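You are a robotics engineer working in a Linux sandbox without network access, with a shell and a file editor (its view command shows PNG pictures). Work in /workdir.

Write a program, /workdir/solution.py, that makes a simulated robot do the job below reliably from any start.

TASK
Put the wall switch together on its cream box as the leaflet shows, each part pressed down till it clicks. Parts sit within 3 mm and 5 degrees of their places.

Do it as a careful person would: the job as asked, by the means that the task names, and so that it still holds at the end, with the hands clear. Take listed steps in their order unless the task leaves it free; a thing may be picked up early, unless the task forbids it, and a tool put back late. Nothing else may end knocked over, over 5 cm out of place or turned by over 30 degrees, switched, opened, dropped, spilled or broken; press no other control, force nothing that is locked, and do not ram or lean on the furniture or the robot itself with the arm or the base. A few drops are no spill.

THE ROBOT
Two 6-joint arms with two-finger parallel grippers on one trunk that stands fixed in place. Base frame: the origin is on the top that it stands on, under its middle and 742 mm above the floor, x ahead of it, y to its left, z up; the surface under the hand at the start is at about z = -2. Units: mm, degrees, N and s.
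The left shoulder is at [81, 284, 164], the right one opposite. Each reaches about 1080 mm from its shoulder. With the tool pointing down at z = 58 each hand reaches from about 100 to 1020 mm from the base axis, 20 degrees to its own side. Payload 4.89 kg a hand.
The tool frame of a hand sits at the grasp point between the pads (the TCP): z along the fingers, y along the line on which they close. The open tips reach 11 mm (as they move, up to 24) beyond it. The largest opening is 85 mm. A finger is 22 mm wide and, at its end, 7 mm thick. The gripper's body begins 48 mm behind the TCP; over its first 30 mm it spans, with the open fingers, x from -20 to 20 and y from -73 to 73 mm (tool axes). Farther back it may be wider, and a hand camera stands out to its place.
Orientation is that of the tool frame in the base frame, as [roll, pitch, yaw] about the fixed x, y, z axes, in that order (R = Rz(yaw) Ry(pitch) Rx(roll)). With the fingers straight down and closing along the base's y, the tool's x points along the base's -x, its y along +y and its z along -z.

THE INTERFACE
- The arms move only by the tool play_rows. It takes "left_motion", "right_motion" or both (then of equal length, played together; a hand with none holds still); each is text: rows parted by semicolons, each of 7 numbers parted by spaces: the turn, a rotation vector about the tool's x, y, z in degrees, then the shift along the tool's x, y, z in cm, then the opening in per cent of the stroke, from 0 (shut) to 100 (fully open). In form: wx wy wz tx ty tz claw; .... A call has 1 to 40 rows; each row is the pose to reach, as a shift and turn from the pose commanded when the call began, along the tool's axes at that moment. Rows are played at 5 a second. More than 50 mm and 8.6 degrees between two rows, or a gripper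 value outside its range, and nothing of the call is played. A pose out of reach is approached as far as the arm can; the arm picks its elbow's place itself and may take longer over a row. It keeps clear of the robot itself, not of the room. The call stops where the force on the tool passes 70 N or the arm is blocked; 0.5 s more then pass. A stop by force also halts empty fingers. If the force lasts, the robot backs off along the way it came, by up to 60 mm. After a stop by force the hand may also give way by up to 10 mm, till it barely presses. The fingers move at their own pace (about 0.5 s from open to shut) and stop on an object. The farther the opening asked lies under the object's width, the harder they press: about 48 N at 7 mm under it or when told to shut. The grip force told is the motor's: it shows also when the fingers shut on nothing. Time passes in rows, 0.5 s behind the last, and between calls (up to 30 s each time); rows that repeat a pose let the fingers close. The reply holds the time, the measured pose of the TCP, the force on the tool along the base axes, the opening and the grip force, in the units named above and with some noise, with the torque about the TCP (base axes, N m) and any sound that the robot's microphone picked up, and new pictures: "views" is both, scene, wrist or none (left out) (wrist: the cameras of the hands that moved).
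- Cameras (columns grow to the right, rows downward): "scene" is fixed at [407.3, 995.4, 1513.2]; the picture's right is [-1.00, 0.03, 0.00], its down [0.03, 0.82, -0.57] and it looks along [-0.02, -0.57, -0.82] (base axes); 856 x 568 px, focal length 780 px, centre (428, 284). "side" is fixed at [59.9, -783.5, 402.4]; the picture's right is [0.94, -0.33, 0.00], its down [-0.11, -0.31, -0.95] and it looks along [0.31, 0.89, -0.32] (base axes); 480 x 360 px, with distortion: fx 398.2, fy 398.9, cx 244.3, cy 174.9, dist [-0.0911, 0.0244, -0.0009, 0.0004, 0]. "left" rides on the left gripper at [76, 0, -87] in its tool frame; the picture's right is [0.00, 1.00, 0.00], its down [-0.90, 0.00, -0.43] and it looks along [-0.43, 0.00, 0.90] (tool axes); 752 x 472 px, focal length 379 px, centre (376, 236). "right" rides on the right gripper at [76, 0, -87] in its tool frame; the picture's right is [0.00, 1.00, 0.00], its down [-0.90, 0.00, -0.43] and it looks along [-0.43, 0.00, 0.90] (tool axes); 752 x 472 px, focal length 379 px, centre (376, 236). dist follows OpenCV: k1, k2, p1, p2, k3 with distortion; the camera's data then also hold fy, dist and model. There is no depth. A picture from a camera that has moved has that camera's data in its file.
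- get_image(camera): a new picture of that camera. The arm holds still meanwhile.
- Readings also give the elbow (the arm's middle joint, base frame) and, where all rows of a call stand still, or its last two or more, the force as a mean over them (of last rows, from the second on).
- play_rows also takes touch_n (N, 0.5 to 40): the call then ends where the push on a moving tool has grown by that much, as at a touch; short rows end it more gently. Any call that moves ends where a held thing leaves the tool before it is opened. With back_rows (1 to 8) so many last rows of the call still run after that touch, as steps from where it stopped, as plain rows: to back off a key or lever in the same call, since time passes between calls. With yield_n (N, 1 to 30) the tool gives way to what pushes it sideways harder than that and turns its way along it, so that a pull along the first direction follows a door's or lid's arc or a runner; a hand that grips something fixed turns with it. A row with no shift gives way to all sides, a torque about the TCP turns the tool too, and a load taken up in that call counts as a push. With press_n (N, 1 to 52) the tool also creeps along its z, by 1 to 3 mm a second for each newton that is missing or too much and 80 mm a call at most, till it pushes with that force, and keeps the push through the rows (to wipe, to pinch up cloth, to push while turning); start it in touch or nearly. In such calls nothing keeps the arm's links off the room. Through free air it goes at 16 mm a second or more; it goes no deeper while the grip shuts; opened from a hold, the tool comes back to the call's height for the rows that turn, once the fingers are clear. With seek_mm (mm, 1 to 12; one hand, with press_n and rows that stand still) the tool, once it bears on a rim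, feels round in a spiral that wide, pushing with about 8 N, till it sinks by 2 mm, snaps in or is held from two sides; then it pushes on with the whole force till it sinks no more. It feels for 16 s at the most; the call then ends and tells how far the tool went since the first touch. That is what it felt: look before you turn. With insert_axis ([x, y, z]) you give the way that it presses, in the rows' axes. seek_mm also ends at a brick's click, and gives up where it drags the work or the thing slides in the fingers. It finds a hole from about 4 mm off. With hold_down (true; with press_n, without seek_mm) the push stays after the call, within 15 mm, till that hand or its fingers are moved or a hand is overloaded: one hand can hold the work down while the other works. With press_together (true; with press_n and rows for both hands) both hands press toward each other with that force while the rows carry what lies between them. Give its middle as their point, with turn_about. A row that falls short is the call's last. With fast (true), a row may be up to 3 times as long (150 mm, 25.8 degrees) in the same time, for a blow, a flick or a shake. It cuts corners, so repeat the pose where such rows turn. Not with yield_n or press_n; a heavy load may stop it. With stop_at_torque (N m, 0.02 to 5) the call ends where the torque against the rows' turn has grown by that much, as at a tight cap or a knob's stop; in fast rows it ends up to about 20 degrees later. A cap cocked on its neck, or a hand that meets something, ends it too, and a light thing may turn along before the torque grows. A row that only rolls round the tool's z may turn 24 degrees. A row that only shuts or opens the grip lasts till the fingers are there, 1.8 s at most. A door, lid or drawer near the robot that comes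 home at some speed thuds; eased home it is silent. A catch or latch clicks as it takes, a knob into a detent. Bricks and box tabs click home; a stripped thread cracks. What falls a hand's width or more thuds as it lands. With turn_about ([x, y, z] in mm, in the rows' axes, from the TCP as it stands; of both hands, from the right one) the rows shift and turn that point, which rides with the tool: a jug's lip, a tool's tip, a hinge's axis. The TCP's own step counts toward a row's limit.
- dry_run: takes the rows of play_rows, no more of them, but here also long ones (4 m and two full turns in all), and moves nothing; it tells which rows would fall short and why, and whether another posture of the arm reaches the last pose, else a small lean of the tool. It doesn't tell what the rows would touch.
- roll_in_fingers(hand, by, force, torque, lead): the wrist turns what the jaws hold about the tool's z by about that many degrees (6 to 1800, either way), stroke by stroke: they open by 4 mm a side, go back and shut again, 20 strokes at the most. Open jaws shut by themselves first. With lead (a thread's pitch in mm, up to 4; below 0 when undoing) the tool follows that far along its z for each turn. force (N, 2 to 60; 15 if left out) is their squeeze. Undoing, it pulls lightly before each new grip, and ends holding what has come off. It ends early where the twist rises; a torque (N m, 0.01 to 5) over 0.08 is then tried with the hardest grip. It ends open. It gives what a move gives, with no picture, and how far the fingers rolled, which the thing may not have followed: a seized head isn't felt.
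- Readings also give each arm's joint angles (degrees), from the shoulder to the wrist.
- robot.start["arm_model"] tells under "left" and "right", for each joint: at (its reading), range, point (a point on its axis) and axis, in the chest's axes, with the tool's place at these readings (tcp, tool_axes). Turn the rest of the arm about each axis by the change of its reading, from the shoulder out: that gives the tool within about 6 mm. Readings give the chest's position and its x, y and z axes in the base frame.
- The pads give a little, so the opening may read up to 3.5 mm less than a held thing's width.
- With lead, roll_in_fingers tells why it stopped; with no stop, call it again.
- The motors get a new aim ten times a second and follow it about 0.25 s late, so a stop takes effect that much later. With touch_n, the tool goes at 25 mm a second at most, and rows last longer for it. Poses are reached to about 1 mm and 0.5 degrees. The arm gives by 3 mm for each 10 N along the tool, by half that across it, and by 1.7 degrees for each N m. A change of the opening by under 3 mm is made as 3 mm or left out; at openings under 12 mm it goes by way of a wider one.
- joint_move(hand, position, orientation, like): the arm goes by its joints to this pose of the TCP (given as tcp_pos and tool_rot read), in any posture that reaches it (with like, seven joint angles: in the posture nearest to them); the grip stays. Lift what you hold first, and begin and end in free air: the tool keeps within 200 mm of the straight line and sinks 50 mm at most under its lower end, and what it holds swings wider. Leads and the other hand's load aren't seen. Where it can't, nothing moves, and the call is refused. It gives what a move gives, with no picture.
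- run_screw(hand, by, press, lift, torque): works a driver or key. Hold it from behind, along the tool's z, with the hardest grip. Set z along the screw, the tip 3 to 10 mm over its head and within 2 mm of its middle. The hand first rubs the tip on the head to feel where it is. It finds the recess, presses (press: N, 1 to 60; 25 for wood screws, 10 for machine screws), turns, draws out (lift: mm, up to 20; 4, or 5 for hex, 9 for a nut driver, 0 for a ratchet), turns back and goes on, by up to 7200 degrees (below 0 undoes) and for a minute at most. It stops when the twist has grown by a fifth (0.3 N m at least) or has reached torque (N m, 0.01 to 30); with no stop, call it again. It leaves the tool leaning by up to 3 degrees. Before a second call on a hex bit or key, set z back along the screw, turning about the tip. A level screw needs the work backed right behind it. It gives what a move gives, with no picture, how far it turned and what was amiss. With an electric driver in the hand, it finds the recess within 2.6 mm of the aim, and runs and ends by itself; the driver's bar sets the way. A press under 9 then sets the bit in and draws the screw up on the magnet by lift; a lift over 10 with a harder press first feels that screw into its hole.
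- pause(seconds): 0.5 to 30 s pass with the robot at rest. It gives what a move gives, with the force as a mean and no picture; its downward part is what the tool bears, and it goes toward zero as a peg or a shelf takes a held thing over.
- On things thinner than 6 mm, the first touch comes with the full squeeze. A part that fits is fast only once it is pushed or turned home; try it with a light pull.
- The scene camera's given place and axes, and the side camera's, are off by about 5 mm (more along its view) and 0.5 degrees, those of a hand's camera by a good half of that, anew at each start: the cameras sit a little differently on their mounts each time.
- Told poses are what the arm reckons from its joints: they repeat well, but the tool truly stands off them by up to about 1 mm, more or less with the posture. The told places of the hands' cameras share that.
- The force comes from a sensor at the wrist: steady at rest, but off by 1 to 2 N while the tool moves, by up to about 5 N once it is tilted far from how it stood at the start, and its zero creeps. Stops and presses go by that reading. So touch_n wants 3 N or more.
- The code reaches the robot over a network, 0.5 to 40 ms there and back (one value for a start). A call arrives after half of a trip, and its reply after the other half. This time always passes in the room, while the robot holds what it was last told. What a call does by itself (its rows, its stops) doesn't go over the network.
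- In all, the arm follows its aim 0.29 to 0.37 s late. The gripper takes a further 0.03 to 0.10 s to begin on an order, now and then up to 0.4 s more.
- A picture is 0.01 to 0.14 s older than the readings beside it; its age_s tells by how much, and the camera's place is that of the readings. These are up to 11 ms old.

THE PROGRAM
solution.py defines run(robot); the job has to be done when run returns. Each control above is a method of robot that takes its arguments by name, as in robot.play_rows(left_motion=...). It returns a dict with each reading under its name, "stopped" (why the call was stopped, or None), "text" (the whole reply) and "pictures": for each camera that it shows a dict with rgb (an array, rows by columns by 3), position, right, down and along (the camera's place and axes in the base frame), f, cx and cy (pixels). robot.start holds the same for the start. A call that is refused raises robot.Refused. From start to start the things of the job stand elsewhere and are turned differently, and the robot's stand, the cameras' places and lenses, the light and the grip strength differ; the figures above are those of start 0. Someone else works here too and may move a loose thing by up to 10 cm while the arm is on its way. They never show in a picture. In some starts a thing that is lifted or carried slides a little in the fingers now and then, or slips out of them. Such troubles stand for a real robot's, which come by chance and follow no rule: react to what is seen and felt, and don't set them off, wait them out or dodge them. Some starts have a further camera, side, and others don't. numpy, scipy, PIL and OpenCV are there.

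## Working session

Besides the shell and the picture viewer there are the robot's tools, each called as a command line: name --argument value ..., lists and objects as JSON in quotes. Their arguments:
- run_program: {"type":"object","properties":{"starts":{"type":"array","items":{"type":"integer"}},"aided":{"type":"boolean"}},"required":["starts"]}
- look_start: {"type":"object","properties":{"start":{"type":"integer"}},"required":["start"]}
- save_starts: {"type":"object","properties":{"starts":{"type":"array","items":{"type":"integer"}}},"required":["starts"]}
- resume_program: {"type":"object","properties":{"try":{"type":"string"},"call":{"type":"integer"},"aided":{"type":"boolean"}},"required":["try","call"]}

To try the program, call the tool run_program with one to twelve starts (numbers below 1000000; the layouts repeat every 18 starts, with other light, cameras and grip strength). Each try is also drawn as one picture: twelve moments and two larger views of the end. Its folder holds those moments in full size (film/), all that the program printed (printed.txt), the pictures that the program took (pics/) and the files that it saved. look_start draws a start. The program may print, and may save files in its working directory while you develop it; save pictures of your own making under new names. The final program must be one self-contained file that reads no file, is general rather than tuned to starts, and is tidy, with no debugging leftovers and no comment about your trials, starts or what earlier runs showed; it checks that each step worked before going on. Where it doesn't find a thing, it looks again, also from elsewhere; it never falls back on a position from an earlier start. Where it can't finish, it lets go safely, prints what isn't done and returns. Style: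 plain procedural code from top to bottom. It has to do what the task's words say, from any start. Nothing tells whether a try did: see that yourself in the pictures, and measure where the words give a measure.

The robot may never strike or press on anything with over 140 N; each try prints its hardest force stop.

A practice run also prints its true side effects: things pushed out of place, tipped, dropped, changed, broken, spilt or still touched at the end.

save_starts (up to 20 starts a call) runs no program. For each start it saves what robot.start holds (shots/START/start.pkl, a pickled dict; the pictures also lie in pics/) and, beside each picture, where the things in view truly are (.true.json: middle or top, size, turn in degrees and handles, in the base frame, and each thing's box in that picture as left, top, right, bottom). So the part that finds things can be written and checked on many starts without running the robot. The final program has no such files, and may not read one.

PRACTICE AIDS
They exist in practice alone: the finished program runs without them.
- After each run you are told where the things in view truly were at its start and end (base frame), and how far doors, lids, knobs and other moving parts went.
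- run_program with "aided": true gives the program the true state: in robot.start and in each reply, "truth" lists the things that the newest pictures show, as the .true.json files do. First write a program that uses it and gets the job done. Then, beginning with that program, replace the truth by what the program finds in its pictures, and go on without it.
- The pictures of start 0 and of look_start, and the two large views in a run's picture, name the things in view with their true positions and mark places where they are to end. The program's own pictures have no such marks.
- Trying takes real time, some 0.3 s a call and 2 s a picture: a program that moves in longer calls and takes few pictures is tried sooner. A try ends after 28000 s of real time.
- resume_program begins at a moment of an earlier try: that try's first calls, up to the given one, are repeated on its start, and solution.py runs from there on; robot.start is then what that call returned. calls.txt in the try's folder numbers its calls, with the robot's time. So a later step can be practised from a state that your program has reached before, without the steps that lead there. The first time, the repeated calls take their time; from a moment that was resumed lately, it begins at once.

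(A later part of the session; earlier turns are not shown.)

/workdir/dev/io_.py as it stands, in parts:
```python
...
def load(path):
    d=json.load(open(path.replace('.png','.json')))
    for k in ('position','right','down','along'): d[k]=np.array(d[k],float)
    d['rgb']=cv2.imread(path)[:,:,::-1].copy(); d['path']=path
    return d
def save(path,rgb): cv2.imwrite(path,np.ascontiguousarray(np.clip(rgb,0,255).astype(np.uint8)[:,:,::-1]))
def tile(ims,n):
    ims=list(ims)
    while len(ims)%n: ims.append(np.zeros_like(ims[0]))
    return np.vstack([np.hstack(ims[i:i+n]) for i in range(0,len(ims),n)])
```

View /workdir/dev/m1.png

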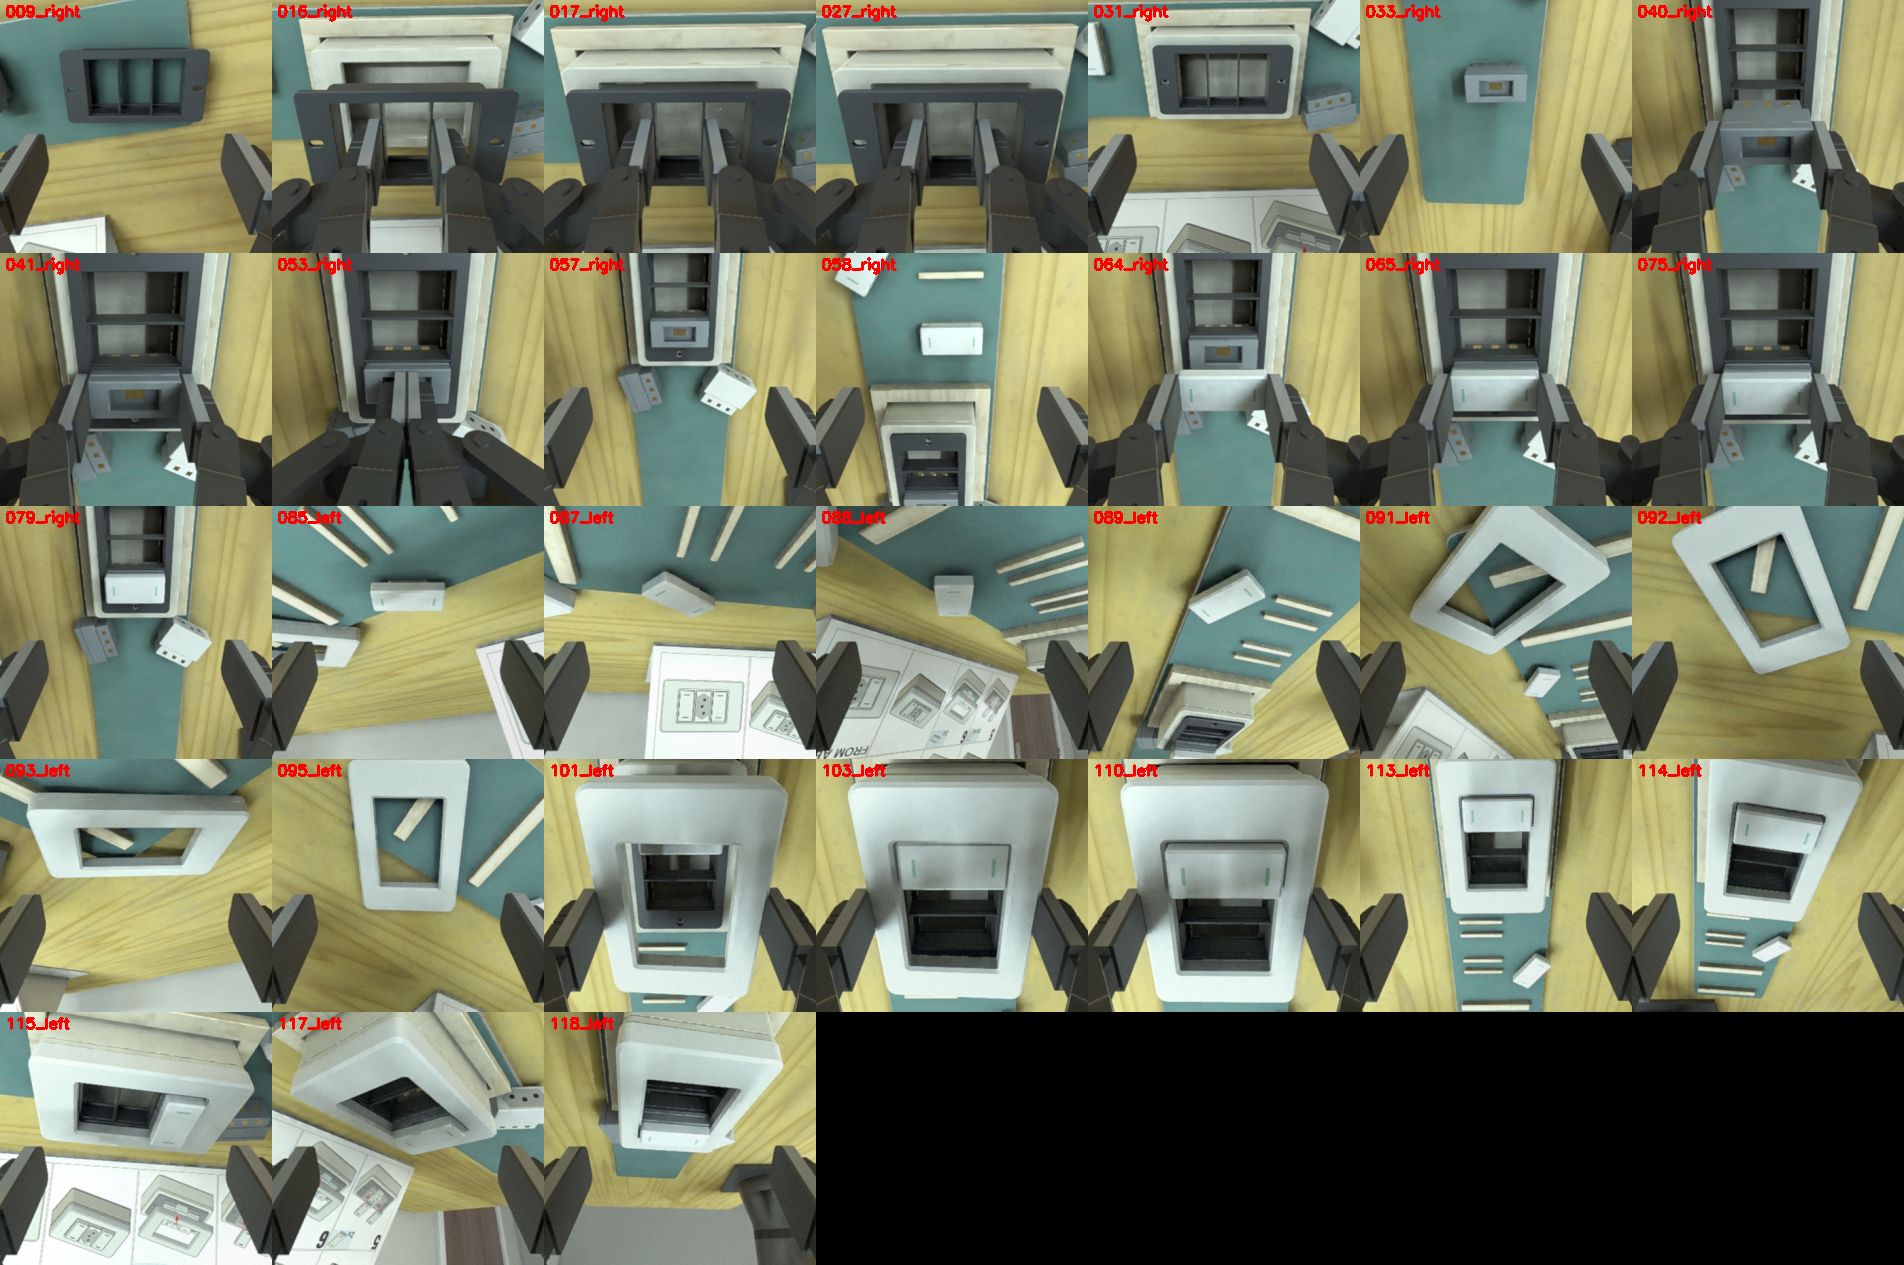

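```bash
cd /workdir && ls && ls dev dev/src runs && cat dev/src/10_geometry.py dev/src/40_arm.py
```

```text
dev
pics
runs
shots
solution.py
start0
dev:
cal1.py
cal2.py
core.py
crop.py
exp_common.py
exp_phys.py
exp_phys2.py
exp_phys3.py
exp_survey.py
io_.py
lib0.py
m1.png
m2.png
sheet.py
show_survey.py
src

dev/src:
10_geometry.py
40_arm.py

runs:
002_start0
003_start0
004_start0
005_start0
005_start1
005_start2
005_start3
005_start4
005_start5
005_start6
005_start7
005_start8
006_start10
006_start11
006_start12
006_start13
006_start14
006_start15
006_start16
006_start17
006_start9
007_start15
008_start15
009_start15
"""Puts the wall switch together: frame, two mechanisms, outlet, two rockers, cover.

Lengths are in mm, angles in degrees, poses are 4 x 4 matrices in the base frame.
"""
import itertools

import cv2
import numpy as np
from scipy import ndimage
from scipy.spatial.transform import Rotation

# ---------------------------------------------------------------- geometry

UP = np.array([0.0, 0.0, 1.0])
SIDES = (1, -1)
inv = np.linalg.inv
norm = np.linalg.norm


def pose(turn=(0, 0, 0), at=(0, 0, 0)):
    """A pose from a rotation (vector or matrix) and a position."""
    turn = np.asarray(turn, float)
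    result = np.eye(4)
    result[:3, :3] = turn if turn.ndim == 2 else cv2.Rodrigues(np.radians(turn))[0]
    result[:3, 3] = at
    return result


def yawed(angle, at=(0, 0, 0)):
    return pose((0, 0, angle), at)


def shifted(place, by):
    return pose(at=by) @ place


def apply(place, points):
    return np.asarray(points, float) @ place[:3, :3].T + place[:3, 3]


def turn_of(place):
    return Rotation.from_matrix(place[:3, :3]).as_rotvec(degrees=True)


def yaw_of(place):
    return np.degrees(np.arctan2(place[1, 0], place[0, 0]))


def angle_between(a, b):
    return np.degrees(np.arccos(np.clip(np.dot(a, b), -1, 1)))


def apart(a, b):
    """Distance and angle between two poses."""
    cosine = (np.sum(a[:3, :3] * b[:3, :3]) - 1) / 2
    return norm(a[:3, 3] - b[:3, 3]), np.degrees(np.arccos(np.clip(cosine, -1, 1)))


def line(start, end, step=40.0, turn_step=8.0):
    """Poses along the straight way from start (left out) to end."""
    distance, angle = apart(start, end)
    count = max(1, int(np.ceil(max(distance / step, angle / turn_step))))
    turn, shift = turn_of(inv(start) @ end), end[:3, 3] - start[:3, 3]
    return [shifted(start @ pose(turn * k / count), shift * k / count) for k in range(1, count + 1)]


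def grid(*axes):
    return np.array(list(itertools.product(*axes)), float)


def block(size_x, size_y, low, high, x=0.0, y=0.0):
    """An upright cuboid as its two extreme corners."""
    return [(x - size_x / 2, y - size_y / 2, low), (x + size_x / 2, y + size_y / 2, high)]


def block_skin(corners, spacing):
    """Points spread over a cuboid's surface."""
    low, high = np.array(corners, float)
    points = grid(*[np.linspace(a, b, int(np.ceil((b - a) / spacing)) + 1) for a, b in zip(low, high)])
    return points[(np.isclose(points, low) | np.isclose(points, high)).any(1)]


def block_distance(points, place, corners):
    """Signed distance of points from a cuboid that stands at place."""
    low, high = np.asarray(corners, float)
    beyond = np.abs((points - place[:3, 3]) @ place[:3, :3] - (low + high) / 2) - (high - low) / 2
    return norm(np.maximum(beyond, 0), axis=1) + np.minimum(beyond.max(1), 0)


# ---------------------------------------------------------------- the arms

HANDS = {"left": 1, "right": -1}
OTHER = {"left": "right", "right": "left"}
SHOULDER = np.array([60.0, 420.0, 164.0])
UPPER_ARM, FOREARM, WRIST_ASIDE, WRIST_LINK, TOOL_LENGTH = 425.0, 392.0, 134.0, 100.0, 242.1
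JOINT_LOW = np.array([-120, -85, 12, -50, 22, -170])
JOINT_HIGH = np.array([130, 100, 156, 235, 158, 170])
PARKED = np.array([25.0, -38, 88, 50, 90, 25])
DOWN = pose((0, 180, 0))
OPEN = 85.2


def arm_axes(hand, heading):
    """The arm's pivot, the level direction it points in, and the direction of its offset."""
    side = HANDS[hand]
    cos, sin = np.cos(heading), np.sin(heading)
    return SHOULDER * (1, side, 1), np.array([cos, -side * sin, 0]), np.array([-sin, -side * cos, 0])


def arm_forward(hand, joints):
    """The tool's pose at these joint angles, and the links as (start, end, radius)."""
    q = np.radians(joints)
    pivot, ahead, aside = arm_axes(hand, q[0])
    elbow = pivot + UPPER_ARM * (np.sin(q[1]) * ahead + np.cos(q[1]) * UP)
    wrist = elbow + FOREARM * (np.sin(q[1] + q[2]) * ahead + np.cos(q[1] + q[2]) * UP)
    dip = q[1] + q[2] - q[3]
    link = np.cos(dip) * ahead - np.sin(dip) * UP
    tool_z = np.cos(q[4]) * aside - np.sin(q[4]) * (np.sin(dip) * ahead + np.cos(dip) * UP)
    tool_x = -np.cos(q[5]) * link + HANDS[hand] * np.sin(q[5]) * np.cross(tool_z, link)
    bend = wrist + WRIST_ASIDE * aside
    flange = bend + WRIST_LINK * link
    tool = pose(np.column_stack([tool_x, np.cross(tool_z, tool_x), tool_z]), flange + TOOL_LENGTH * tool_z)
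    links = [(pivot - 120 * UP, pivot + 10 * UP, 68), (pivot, pivot + 150 * aside, 66),
             (pivot + 138 * aside, elbow + 138 * aside, 58), (elbow + 150 * aside, elbow, 64),
             (elbow, wrist, 46), (wrist - 10 * aside, bend, 48), (bend - 15 * link, flange, 48),
             (flange - 20 * tool_z, flange + 130 * tool_z, 44)]
    return tool, links


def arm_inverse(hand, tool):
    """The joint angles for a tool pose, elbow up, or None if it is out of easy reach."""
    side = HANDS[hand]
    tool_x, tool_z = tool[:3, 0], tool[:3, 2]
    flange = tool[:3, 3] - TOOL_LENGTH * tool_z - SHOULDER * (1, side, 1)
    radius = np.hypot(flange[0], flange[1])
    if radius < WRIST_ASIDE + 20:
        return None
    heading = np.arctan2(-side * flange[1], flange[0]) - np.arcsin(WRIST_ASIDE / radius)
    _, ahead, aside = arm_axes(hand, heading)
    dip = np.arctan2(-tool_z @ ahead, -tool_z[2])
    link = np.cos(dip) * ahead - np.sin(dip) * UP
    wrist = flange - WRIST_LINK * link
    out, height = wrist @ ahead, wrist[2]
    cosine = (out ** 2 + height ** 2 - UPPER_ARM ** 2 - FOREARM ** 2) / (2 * UPPER_ARM * FOREARM)
    if abs(cosine) > 1:
        return None
    elbow = np.arccos(cosine)
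    lift = np.arctan2(out, height) - np.arctan2(FOREARM * np.sin(elbow), UPPER_ARM + FOREARM * cosine)
    roll = np.arctan2(-side * tool[:3, 1] @ link, -tool_x @ link)
    joints = np.degrees([heading, lift, elbow, lift + elbow - dip, np.arccos(tool_z @ aside), roll])
    return joints if ((joints > JOINT_LOW) & (joints < JOINT_HIGH)).all() else None


def swing(hand, start, end):
    """Tool poses along the way on which all joints turn evenly from start to end."""
    count = int(np.abs((end - start) * (1, 1, 1, 0.5, 0.5, 0.25)).max()) + 2
    fine = [arm_forward(hand, start + (end - start) * k / count)[0] for k in range(count + 1)]
    poses = [fine[0]]
    for before, here in zip(fine[1:], fine[2:]):
        distance, angle = apart(poses[-1], here)
        if distance > 44 or angle > 8:
            poses.append(before)
    return poses[1:] + [fine[-1]]


def measured(job, hand):
    reading = job["reading"]
    turn = Rotation.from_euler("xyz", reading[hand + "_tool_rot"], degrees=True)
    return pose(turn.as_matrix(), reading[hand + "_tcp_pos"])


def play(job, hand, poses, width=None, **options):
    """Moves a hand through poses and keeps track of its commanded pose. Returns the last reply."""
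    if width is not None:
        job["width"][hand] = width
    claw = np.clip(100 * job["width"][hand] / OPEN, 0, 100)
    rows = [job["aim"][hand]]
    for place in poses:
        rows += line(rows[-1], place, 46, 8.3)
    while len(rows) > 1:
        count = 1
        while count < min(40, len(rows) - 1) and apart(rows[0], rows[count])[1] < 150:
            count += 1
        steps = [inv(rows[0]) @ row for row in rows[1:count + 1]]
        text = "; ".join(" ".join("%.4f" % v for v in (*turn_of(s), *s[:3, 3] / 10, claw)) for s in steps)
        reply = job["robot"].play_rows(**{hand + "_motion": text}, **options)
        job["reading"] = reply
        job["aim"][hand] = rows[count]
        rows = rows[count:]
    return reply
```

```bash
cd /workdir && cat dev/core.py dev/cal1.py dev/cal2.py dev/io_.py dev/sheet.py
```

```text
import sys; sys.path.insert(0,'/workdir/dev')
from io_ import *
from scipy.spatial.transform import Rotation
np.set_printoptions(precision=2,suppress=True,linewidth=200)
def pose(turn=(0,0,0),at=(0,0,0)):
    T=np.eye(4); turn=np.asarray(turn,float)
    T[:3,:3]=turn if turn.ndim==2 else cv2.Rodrigues(np.radians(turn))[0]; T[:3,3]=at; return T
inv=np.linalg.inv
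def app(T,P): return np.asarray(P,float)@T[:3,:3].T+T[:3,3]
def rv(T): return Rotation.from_matrix(T[:3,:3]).as_rotvec(degrees=True)
def camT(d):
    R=np.array([d['right'],d['down'],d['along']]).T; u,_,v=np.linalg.svd(R); return pose(u@v,d['position'])
a=np.arcsin(0.4305)
MR=np.array([[0,1,0],[-np.cos(a),0,-np.sin(a)],[-np.sin(a),0,np.cos(a)]]).T
MOUNT={'left':pose(MR,[75.68,-0.6,-86.55]),'right':pose(MR,[76.95,-1.3,-87.45])}
def pix(d,Q): return Q[...,:2]/np.maximum(Q[...,2:],1)*d['f']+[d['cx']-.5,d['cy']-.5]
def samp(img,U):
    s=U.shape[:-1]; U=U.reshape(s[0],-1,2).astype(np.float32)
    return cv2.remap(img,U,None,cv2.INTER_LINEAR,borderMode=cv2.BORDER_REPLICATE).reshape(s+img.shape[2:])
def hidden(P,eye,B,shr=0.6):
    if len(B)==0: return np.zeros(len(P),bool)
    B=np.asarray(B,float); d=eye-P; d=np.where(abs(d)<1e-9,1e-9,d)
    s=np.minimum(shr,(B[:,1]-B[:,0])*.4)
    t0=((B[:,0]+s)[None]-P[:,None])/d[:,None]; t1=((B[:,1]-s)[None]-P[:,None])/d[:,None]
    a=np.minimum(t0,t1).max(2); b=np.maximum(t0,t1).min(2)
    return ((a<b)&(b>0)&(a<1)).any(1)
def seek(d,U,N,L):
    if 'img' not in d: d['img']=cv2.GaussianBlur(d['rgb'].astype(np.float32),(0,0),0.6)
    s=np.arange(-L-1,L+1.01,0.5); Tn=N[:,::-1]*[1,-1]
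    pr=sum(samp(d['img'],U[:,None]+s[None,:,None]*N[:,None]+k*Tn[:,None]) for k in (-1.5,0,1.5))/3
    g=np.linalg.norm(pr[:,2:]-pr[:,:-2],axis=2)/(pr.mean((1,2))[:,None]+25); s=s[1:-1]
    pk=(g[:,1:-1]>=g[:,2:])&(g[:,1:-1]>g[:,:-2])
    sc=np.where(pk,np.minimum(g[:,1:-1],.25)**.7*np.exp(-.5*(s[1:-1]/(.6*L))**2),0)
    i=sc.argmax(1)+1; r=np.arange(len(U)); a,b,c=g[r,i-1],g[r,i],g[r,i+1]
    off=s[i]+.25*(a-c)/np.minimum(a-2*b+c,-1e-6)
    w=np.where(sc.max(1)>0,np.clip((b-.025)/.08,0,1),0)
    return np.where(w>0,off,0),w
def pts(segs,ns):
    P=[];D=[]
    for (a,b),n in zip(segs,ns):
        a=np.array(a,float);b=np.array(b,float);t=(np.arange(n)+.5)/n
        P.append(a+t[:,None]*(b-a));D.append(np.tile((b-a)/np.linalg.norm(b-a),(n,1)))
    return np.vstack(P),np.vstack(D)
def counts(segs,sp=1.5): return [max(2,int(np.linalg.norm(np.subtract(b,a))/sp)) for a,b in segs]
def gfit(x0,sig,build,Ls=(8,6,4,3,2,2,2),verbose=False):
    """build(x)-> list of (pic, T_cam_obj, segs, boxes)"""
    x=np.array(x0,float); x0=x.copy(); sig=np.array(sig,float)
    ns=[counts(it[2]) for it in build(x)]
    for L in Ls:
        obs=[]
        for (d,T,segs,B),n in zip(build(x),ns):
            P,D=pts(segs,n); U=pix(d,app(T,P)); V=pix(d,app(T,P+.1*D))-U; V/=np.linalg.norm(V,axis=1,keepdims=True)+1e-12
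            N=V[:,::-1]*[1,-1]; ok=~hidden(P,inv(T)[:3,3],B)&(U>4).all(1)&(U<[748,468]).all(1)
            if 'mask' in d and len(B): ok&=samp(d['mask'],U[:,None])[:,0]==0
            off,w=seek(d,U,N,L); obs.append((U+off[:,None]*N,N,w*ok,U,ok))
        def res(x): return np.concatenate([((pix(d,app(T,pts(segs,n)[0]))-o[0])*o[1]).sum(1) for (d,T,segs,B),n,o in zip(build(x),ns,obs)])
        w0=np.concatenate([o[2] for o in obs]); r0=res(x); J=np.array([(res(x+e*.01)-r0)/.01 for e in np.eye(len(x))]).T
        dx=np.zeros(len(x))
        for k in range(6):
            r=r0+J@dx; w=w0/(1+(r/(L*(.25 if k>1 else .6)))**2)**2/1.5**2
            H=J.T@(J*w[:,None])+np.diag(sig**-2.); dx=-np.linalg.solve(H,J.T@(w*r0)+(x-x0)/sig**2)
        x=x+dx
    rms=np.sqrt((w*r*r).sum()/w.sum())
    return x,rms,obs
def draw(it,half=None,out=600,g=.7,center=None):
    d,T,segs,B=it; P,D=pts(segs,counts(segs,1.)); ok=~hidden(P,inv(T)[:3,3],B); U=pix(d,app(T,P))
    u=(U.min(0)+U.max(0))/2 if center is None else center
    if half is None: half=(U.max(0)-U.min(0)).max()/2+10
    s=out/(2*half); M=np.array([[s,0,out/2-s*u[0]],[0,s,out/2-s*u[1]]])
    im=(255*(cv2.warpAffine(d['rgb'],M,(out,out),flags=cv2.INTER_CUBIC)/255.)**g).astype(np.uint8)
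    for q in U[ok]: cv2.circle(im,tuple(np.round((M[:,:2]@q+M[:,2])*16).astype(int)),12,(255,0,0),-1,cv2.LINE_AA,4)
    return im
def rect(x,y,z,r=1,cx=0):
    x/=2;y/=2
    return [((cx-x+r,s*y,z),(cx+x-r,s*y,z)) for s in (1,-1)]+[((cx+s*x,-y+r,z),(cx+s*x,y-r,z)) for s in (1,-1)]
def posts(x,y,z0,z1): return [((s*x/2,t*y/2,z0+1),(s*x/2,t*y/2,z1-1)) for s in (1,-1) for t in (1,-1)]
def blk(x,y,z0,z1,cx=0,cy=0): return [(cx-x/2,cy-y/2,z0),(cx+x/2,cy+y/2,z1)]
def ring(X,Y,x,y,z0,z1): return [blk((X-x)/2,Y,z0,z1,cx=s*(X+x)/4) for s in (1,-1)]+[blk(X,(Y-y)/2,z0,z1,cy=s*(Y+y)/4) for s in (1,-1)]
def fingers(g,w=85.2,tip=11.):
    t,t1,dl,Lp,wf,yi=g; S=[]
    for s in (1,-1):
        y=lambda v:s*(w/2+v)
        S+=[((-wf,y(yi),tip-30),(-wf,y(yi),tip-4)),((-7,y(yi),tip),(7,y(yi),tip)),((11,y(1),tip-dl),(11,y(6),tip-dl)),
            ((11,y(t),tip-36),(11,y(t),tip-4)),((11,y(t1),tip-36),(11,y(t1),tip-4)),((11,y(2),tip-Lp),(11,y(6.5),tip-Lp))]
    return S
def fmask(d):
    m=np.zeros((472,752),np.uint8)
    for poly in ([(205,294),(255,294),(258,370),(210,472),(0,472),(0,415),(90,405),(165,320)],):
        p=np.array(poly); cv2.fillPoly(m,[p],1); cv2.fillPoly(m,[np.c_[752-p[:,0],p[:,1]]],1)
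    d['mask']=m.astype(np.float32); return d
from core import *
P='runs/003_start0/pics/%03d_left.png'
V=[fmask(load(P%i)) for i in (30,32,33,34,36,37,38,40,41,42,44)]
F=[load('runs/002_start0/pics/%03d_left.png'%i) for i in (0,9,10,15)]
def box(g):
    X,Y,x,y=g
    return rect(X,Y,0,7)+rect(x,y,0,1), ring(X,Y,x,y,-34,0)
def build(x):
    M=MOUNT['left']@pose(x[0:3],x[3:6]); B=pose([0,0,x[9]],x[6:9]); s,b=box(x[10:14])
    for d in V+F: d['f']=378.8+x[20]
    return [(d,inv(camT(d)@inv(MOUNT['left'])@M)@B,s,b) for d in V]+[(d,inv(M),fingers(x[14:20],tip=x[21]),[]) for d in F]
x0=[0]*6+[245,65,42,-94,115,71,76,52]+[7.3,1.2,1.5,37.5,11,0]+[0,11]
sig=[.4]*3+[3]*3+[3,3,3,2,2,2,3,3]+[1,1,1,1,.01,.01]+[.01,2]
x,rms,obs=gfit(x0,sig,build,Ls=(14,12,10,8,6,4,3,2,2,2))
print(x,rms)
its=build(x)
for it in its[:11]:
    y,r,_=gfit(np.zeros(3),[3]*3,lambda y:[(it[0],it[1]@pose(at=y),it[2],it[3])],Ls=(3,2,2)); print(y,round(r,2))
save('dev/m1.png',tile([draw(its[i],g=1.3) for i in (0,2,4,7)]+[draw(its[12],half=90,center=(200,380),g=.5),draw(its[12],half=90,center=(552,380),g=.5)],3))
from core import *
P='runs/003_start0/pics/%03d_left.png'; P2='runs/002_start0/pics/%03d_left.png'
E=pose([.23,.02,-.02],[1.53,-1.08,-1.34])
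def fitpart(V,T0,model,g0,gs,Ls=(10,8,6,5,4,3,2,2,2)):
    def build(x):
        T=T0@pose(x[:3],x[3:6]); s,b=model(x[6:])
        return [(d,inv(camT(d)@E)@T,s,b) for d in V]
    x,rms,_=gfit([0]*6+g0,[3]*6+list(np.array(gs)*.3),build,Ls=Ls)
    x,rms,_=gfit(x,[3]*6+gs,build,Ls=(4,3,3,2,2,2))
    T=T0@pose(x[:3],x[3:6]); print(T[:3,3],Rotation.from_matrix(T[:3,:3]).as_euler('xyz',degrees=True),x[6:],rms); print(T[:3,:3].round(3).tolist())
    return build(x)
def mech(g):
    X,Y,x0,y0,x2,y2,zb,z1,z2,zt,rx,ry=g
    s=rect(x0,y0,zb)+posts(x0,y0,zb,z1)+rect(X,Y,z1)+posts(X,Y,z1,z2)+rect(X,Y,z2)+posts(x2,y2,z2,zt)+rect(x2,y2,zt)+rect(rx,ry,zt)
    return s,[blk(x0,y0,zb,z1+1),blk(X,Y,z1,z2),blk(x2,y2,z2-1,zt)]
def outl(g):
    X,Y,x0,y0,zb,z1,zt,sp,zs,hs=g
    s=rect(x0,y0,zb)+posts(x0,y0,zb,z1)+rect(X,Y,z1)+posts(X,Y,z1,zt)+rect(X,Y,zt)
    for k in (-1,0,1):
        for t in (-1,1): s+=[((x0/2,k*sp+t*hs,zs-1.5),(x0/2,k*sp+t*hs,zs+1.5)),((x0/2,k*sp-1.5,zs+t*hs),(x0/2,k*sp+1.5,zs+t*hs))]
    return s,[blk(x0,y0,zb,z1+1),blk(X,Y,z1,zt)]
def frame(g):
    X,Y,x,y,sx,sy,zf,zb,dx,zd,ix,iy=g
    s=rect(X,Y,8,5)+rect(X,Y,zf,5)+rect(x,y,8)+rect(sx,sy,zb,2)+rect(ix,iy,zb,2)+[((t*dx,-20,z),(t*dx,20,z)) for t in (1,-1) for z in (zd,zb)]
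    return s,ring(X,Y,x,y,zf,8)+ring(sx,sy,ix,iy,zb,7)+[blk(1,46,zb,zd,cx=t*dx) for t in (1,-1)]
if __name__=='__main__':
    L=lambda P,ids:[fmask(load(P%i)) for i in ids]
    A=fitpart(L(P,(47,48,49,51,61,56))+L(P2,(15,16)),pose([0,0,96],[302,222,17])@pose([0,90,0])@pose([0,0,180]),mech,[22,45,19,37,20.5,43.5,-16,-4,10,16,12,24],[1,1,1,1,1,1,1,1,1,.01,2,2])
    B=fitpart(L(P,(54,56,58,51))+L(P2,(18,19)),pose([0,-16,0],[197,208,16])@pose([0,0,158])@pose([0,90,0])@pose([0,0,180]),outl,[22,45,19,37,-19.5,-7.5,19.5,11,-13.5,2.2],[1,1,1,1,1,1,.01,1,1,1],Ls=(14,14,12,10,8,6,5,4,3,2,2))
    C=fitpart(L(P,(61,62,63,65,51,49))+L(P2,(15,16)),pose([0,0,-21],[296,321,14]),frame,[104,58,72,48,76,52,6,-8,12,6,70,46],[1,1,2,2,2,2,1,1,1,1,2,2])
    save('dev/m1.png',tile([draw(A[i],out=480) for i in range(4)]+[draw(B[i],g=1.2,out=480) for i in (0,1,2,4)]+[draw(C[i],g=.5,out=480) for i in (0,2,3,7)],4))
import json, glob, cv2, numpy as np
def load(path):
    d=json.load(open(path.replace('.png','.json')))
    for k in ('position','right','down','along'): d[k]=np.array(d[k],float)
    d['rgb']=cv2.imread(path)[:,:,::-1].copy(); d['path']=path
    return d
def save(path,rgb): cv2.imwrite(path,np.ascontiguousarray(np.clip(rgb,0,255).astype(np.uint8)[:,:,::-1]))
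def tile(ims,n):
    ims=list(ims)
    while len(ims)%n: ims.append(np.zeros_like(ims[0]))
    return np.vstack([np.hstack(ims[i:i+n]) for i in range(0,len(ims),n)])
import sys; sys.path.insert(0,'/workdir/dev')
from io_ import *
# sheet.py run glob first last cols scale x0 y0 x1 y1
run,pat=sys.argv[1:3]; a,b,cols=map(int,sys.argv[3:6]); sc=float(sys.argv[6]); x0,y0,x1,y1=map(int,sys.argv[7:11]) if len(sys.argv)>7 else (0,0,752,472)
P=[p for p in sorted(glob.glob(f'/workdir/runs/{run}*/pics/{pat}.png'),key=lambda p:int(p.split('/')[-1].split('_')[0])) if a<=int(p.split('/')[-1].split('_')[0])<=b]
ims=[]
for p in P:
    im=cv2.resize(load(p)['rgb'][y0:y1,x0:x1],None,fx=sc,fy=sc,interpolation=cv2.INTER_AREA if sc<1 else cv2.INTER_CUBIC); im=(255*(im/255.)**.8).astype(np.uint8); cv2.putText(im,p.split('/')[-1][:-4],(5,16),0,.5,(255,0,0),2); ims.append(im)
save('/workdir/dev/m1.png',tile(ims,cols))
```

```bash
cd /workdir && cat dev/exp_common.py dev/exp_phys3.py dev/exp_survey.py; cat shots/15/pics/000_scene.true.json 2>/dev/null | head -150; ls shots/15 shots/15/pics
```

```text
def tip(w): return -32.8+np.sqrt(57.15**2-(w/2-5.3)**2)
job={}
def begin(robot):
    job.update({"robot":robot,"reading":robot.start,"width":{h:robot.start[h+'_gripper_width'] for h in HANDS},"aim":{}})
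    for h in HANDS: job["aim"][h]=measured(job,h)
def say(h,tag):
    r=job['reading']
    print(tag,r[h+'_tcp_pos'],r[h+'_tool_rot'],r[h+'_ft_force'],r[h+'_gripper_width'],r[h+'_grasp_force'],r.get('heard',''),(r['stopped'] or '')[30:60])
def pl(h,P,width=None,**k):
    r=play(job,h,P,width,**k)
    if r['stopped'] and 'measured one' in r['stopped']: job['aim'][h]=measured(job,h)
    elif r['stopped']: job['aim'][h]=job['aim'][h].copy(); job['aim'][h][2,3]=measured(job,h)[2,3]
    return r
def go(h,T,**k):
    r=pl(h,swing(h,arm_inverse(h,job["aim"][h]),arm_inverse(h,T))+[T],**k)
    e=apart(T,measured(job,h))
    if e[0]>3 or r['stopped']: print('ERR',h,T[:3,3].round(),np.round(e,1),r['stopped'])
def touch(h,T,n=6,**k): pl(h,[T],touch_n=n,**k); say(h,'touch')
def up(h,d,**k): pl(h,[shifted(job['aim'][h],UP*d)]*2,**k)
def grip(h,w,**k): pl(h,[job['aim'][h]]*3,w,**k); say(h,'grip')
def at(x,y,z,yaw): return yawed(yaw,(x,y,z))@DOWN
def run(robot):
    begin(robot)
    B=yawed(-101,(250,45,36))
    def press(h):
        z=job['aim'][h][2,3]
        for k in range(7):
            up(h,-3); say(h,'  press')
            if job['reading'].get('heard'): break
        up(h,z-job['aim'][h][2,3]-1.5,views='wrist'); say(h,'  off')
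    def job1(h,x,y,top,yaw,w,depth,bx,seat_top,byaw,closed=False,tilt=(0,0,0)):
        go(h,at(x,y,top+80,yaw),width=OPEN,views='wrist')
        z=top-depth+tip(w)
        pl(h,[at(x,y,z+25,yaw)]*2,min(OPEN,w+12)); touch(h,at(x,y,z,yaw)); grip(h,w-8); up(h,70); say(h,'lifted')
        p=apply(B,(bx,0,seat_top)); z=p[2]-depth+tip(w)
        go(h,at(p[0],p[1],z+40,byaw),views='wrist'); print('seated tcp z',z)
        touch(h,at(p[0],p[1],z-6,byaw),6,views='wrist')
        if closed:
            grip(h,w+10); up(h,20); grip(h,0); touch(h,at(p[0],p[1],z,byaw))
        press(h)
        grip(h,min(OPEN,w+10) if not closed else 0); up(h,30); up(h,40,width=OPEN,views='wrist')
    job1('right',309,339,16,-20,25.4,9,0,3,-11)
    go('right',at(260,120,150,30))
    job1('right',267,235,32,82,45,11,-24,9,79,True)
    job1('right',211,-65,13.5,79,45,5,-24,15,79)
    go('right',at(270,-200,300,0)); go('right',arm_forward('right',PARKED)[0])
    go('left',at(270,100,300,0))
    def orbit(p,L):
        for y,t in L:
            R=yawed(y)@pose((0,-t,0))@DOWN
            go('left',pose(at=np.array(p)-apply(R,(76-.43*165,0,-87+.9*165)))@R,views='wrist')
    go('left',at(250,-100,150,0))
    orbit((255,-132,10),((-45,30),(0,35),(45,40),(100,20)))
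    orbit((230,-259,15),((60,20),(0,0),(-60,30)))
    job1('left',230,-259,14.5,24,74,8,0,11,-101)
    orbit((250,45,40),((-90,15),(0,25),(45,35),(90,35)))
import pickle
def run(robot):
    job={"robot":robot,"reading":robot.start,"width":dict(left=OPEN,right=OPEN),"aim":{}}
    for h in HANDS:
        job["aim"][h]=measured(job,h)
    def go(h,T,**k):
        r=play(job,h,swing(h,arm_inverse(h,job["aim"][h]),arm_inverse(h,T))+[T],**k)
        e=apart(T,measured(job,h))
        if e[0]>2 or r['stopped']: print('ERR',h,T[:3,3].round(),np.round(e,1),r['stopped'])
        return r
    for h in HANDS:
        T=job["aim"][h].copy(); T[2,3]=max(T[2,3],330); play(job,h,[T])
        go(h,pose(at=(270,330*HANDS[h],340))@DOWN)
    go('right',arm_forward('right',PARKED)[0])
    T=[]
    for h in HANDS:
        for x,y in ((300,400),(220,290),(300,180),(220,60)):
            R=pose((0,25,0))@DOWN
            r=go(h,pose(at=np.array([x,y*HANDS[h],350])-apply(R,(76,0,-87)))@R,views='wrist'); T.append(r['truth'])
        if h=='left': go(h,arm_forward(h,PARKED)[0])
    pickle.dump(T,open('truth.pkl','wb'))
{"time_s": 0.0, "things": [{"name": "support frame", "centre": [309.0, 339.0, 8.0], "size": [104.0, 58.0, 16.0], "yaw": -110.0, "tilt": 0, "foot_top_z": [0.0, 16.0], "box": [275, 226, 328, 264]}, {"name": "switch mechanism", "centre": [267.0, 235.0, 16.0], "size": [22.0, 45.0, 32.0], "yaw": -98.0, "tilt": 0, "foot_top_z": [0.0, 32.0], "box": [334, 253, 351, 277]}, {"name": "switch mechanism", "centre": [306.0, 132.0, 11.0], "size": [22.0, 45.0, 32.0], "yaw": -177.0, "tilt": 90, "foot_top_z": [0.0, 22.0], "box": [382, 247, 403, 264]}, {"name": "slim outlet insert", "centre": [224.0, 152.0, 11.0], "size": [22.0, 45.0, 39.0], "yaw": 95.0, "tilt": 90, "foot_top_z": [0.0, 22.0], "box": [365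, 276, 392, 303]}, {"name": "rocker key", "centre": [211.0, -65.0, 7.0], "size": [22.0, 45.0, 13.0], "yaw": -101.0, "tilt": 0, "foot_top_z": [0.0, 13.0], "box": [471, 294, 486, 317]}, {"name": "rocker key", "centre": [255.0, -132.0, 7.0], "size": [22.0, 45.0, 13.0], "yaw": 135.0, "tilt": 0, "foot_top_z": [0.0, 13.0], "box": [500, 279, 522, 301]}, {"name": "cover plate", "centre": [230.0, -259.0, 8.0], "size": [118.0, 74.0, 13.0], "yaw": -156.0, "tilt": 5, "foot_top_z": [-4.0, 21.0], "box": [543, 279, 599, 337]}, {"name": "wall switch leaflet", "centre": [507.0, 31.0, 125.0], "size": [420.0, 193.0, 265.0], "yaw": -99.0, "tilt": 0, "foot_top_z": [-8.0, 258.0], "box": [351, 63, 569, 244]}]}shots/15:
pics
start.pkl

shots/15/pics:
000_left.json
000_left.png
000_left.true.json
000_right.json
000_right.png
000_right.true.json
000_scene.json
000_scene.png
000_scene.true.json
000_side.json
000_side.png
000_side.true.json
```

```bash
cd /workdir && python dev/sheet.py 005_start1/ '*' 4 11 2 1.0 2>&1; ls runs/005_start1/pics | head -40; python - <<'E'
import sys; sys.path.insert(0,'dev')
from io_ import *
P=sorted(glob.glob('runs/005_start1/pics/*.png'))
P=[p for p in P if not p.split('/')[-1].startswith('000')]
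print(P)
save('dev/m1.png',tile([load(p)['rgb'] for p in P[-8:]],2))
E
```

```text
Traceback (most recent call last):
  File "/workdir/dev/sheet.py", line 9, in <module>
    save('/workdir/dev/m1.png',tile(ims,cols))
                               ~~~~^^^^^^^^^^
  File "/workdir/dev/io_.py", line 11, in tile
    return np.vstack([np.hstack(ims[i:i+n]) for i in range(0,len(ims),n)])
           ~~~~~~~~~^^^^^^^^^^^^^^^^^^^^^^^^^^^^^^^^^^^^^^^^^^^^^^^^^^^^^^
ValueError: need at least one array to concatenate
000_left.json
000_left.png
000_right.json
000_right.png
000_scene.json
000_scene.png
000_side.json
000_side.png
007_left.json
007_left.png
008_left.json
008_left.png
010_left.json
010_left.png
011_left.json
011_left.png
014_right.json
014_right.png
015_right.json
015_right.png
016_right.json
016_right.png
018_right.json
018_right.png
['runs/005_start1/pics/007_left.png', 'runs/005_start1/pics/008_left.png', 'runs/005_start1/pics/010_left.png', 'runs/005_start1/pics/011_left.png', 'runs/005_start1/pics/014_right.png', 'runs/005_start1/pics/015_right.png', 'runs/005_start1/pics/016_right.png', 'runs/005_start1/pics/018_right.png']
```

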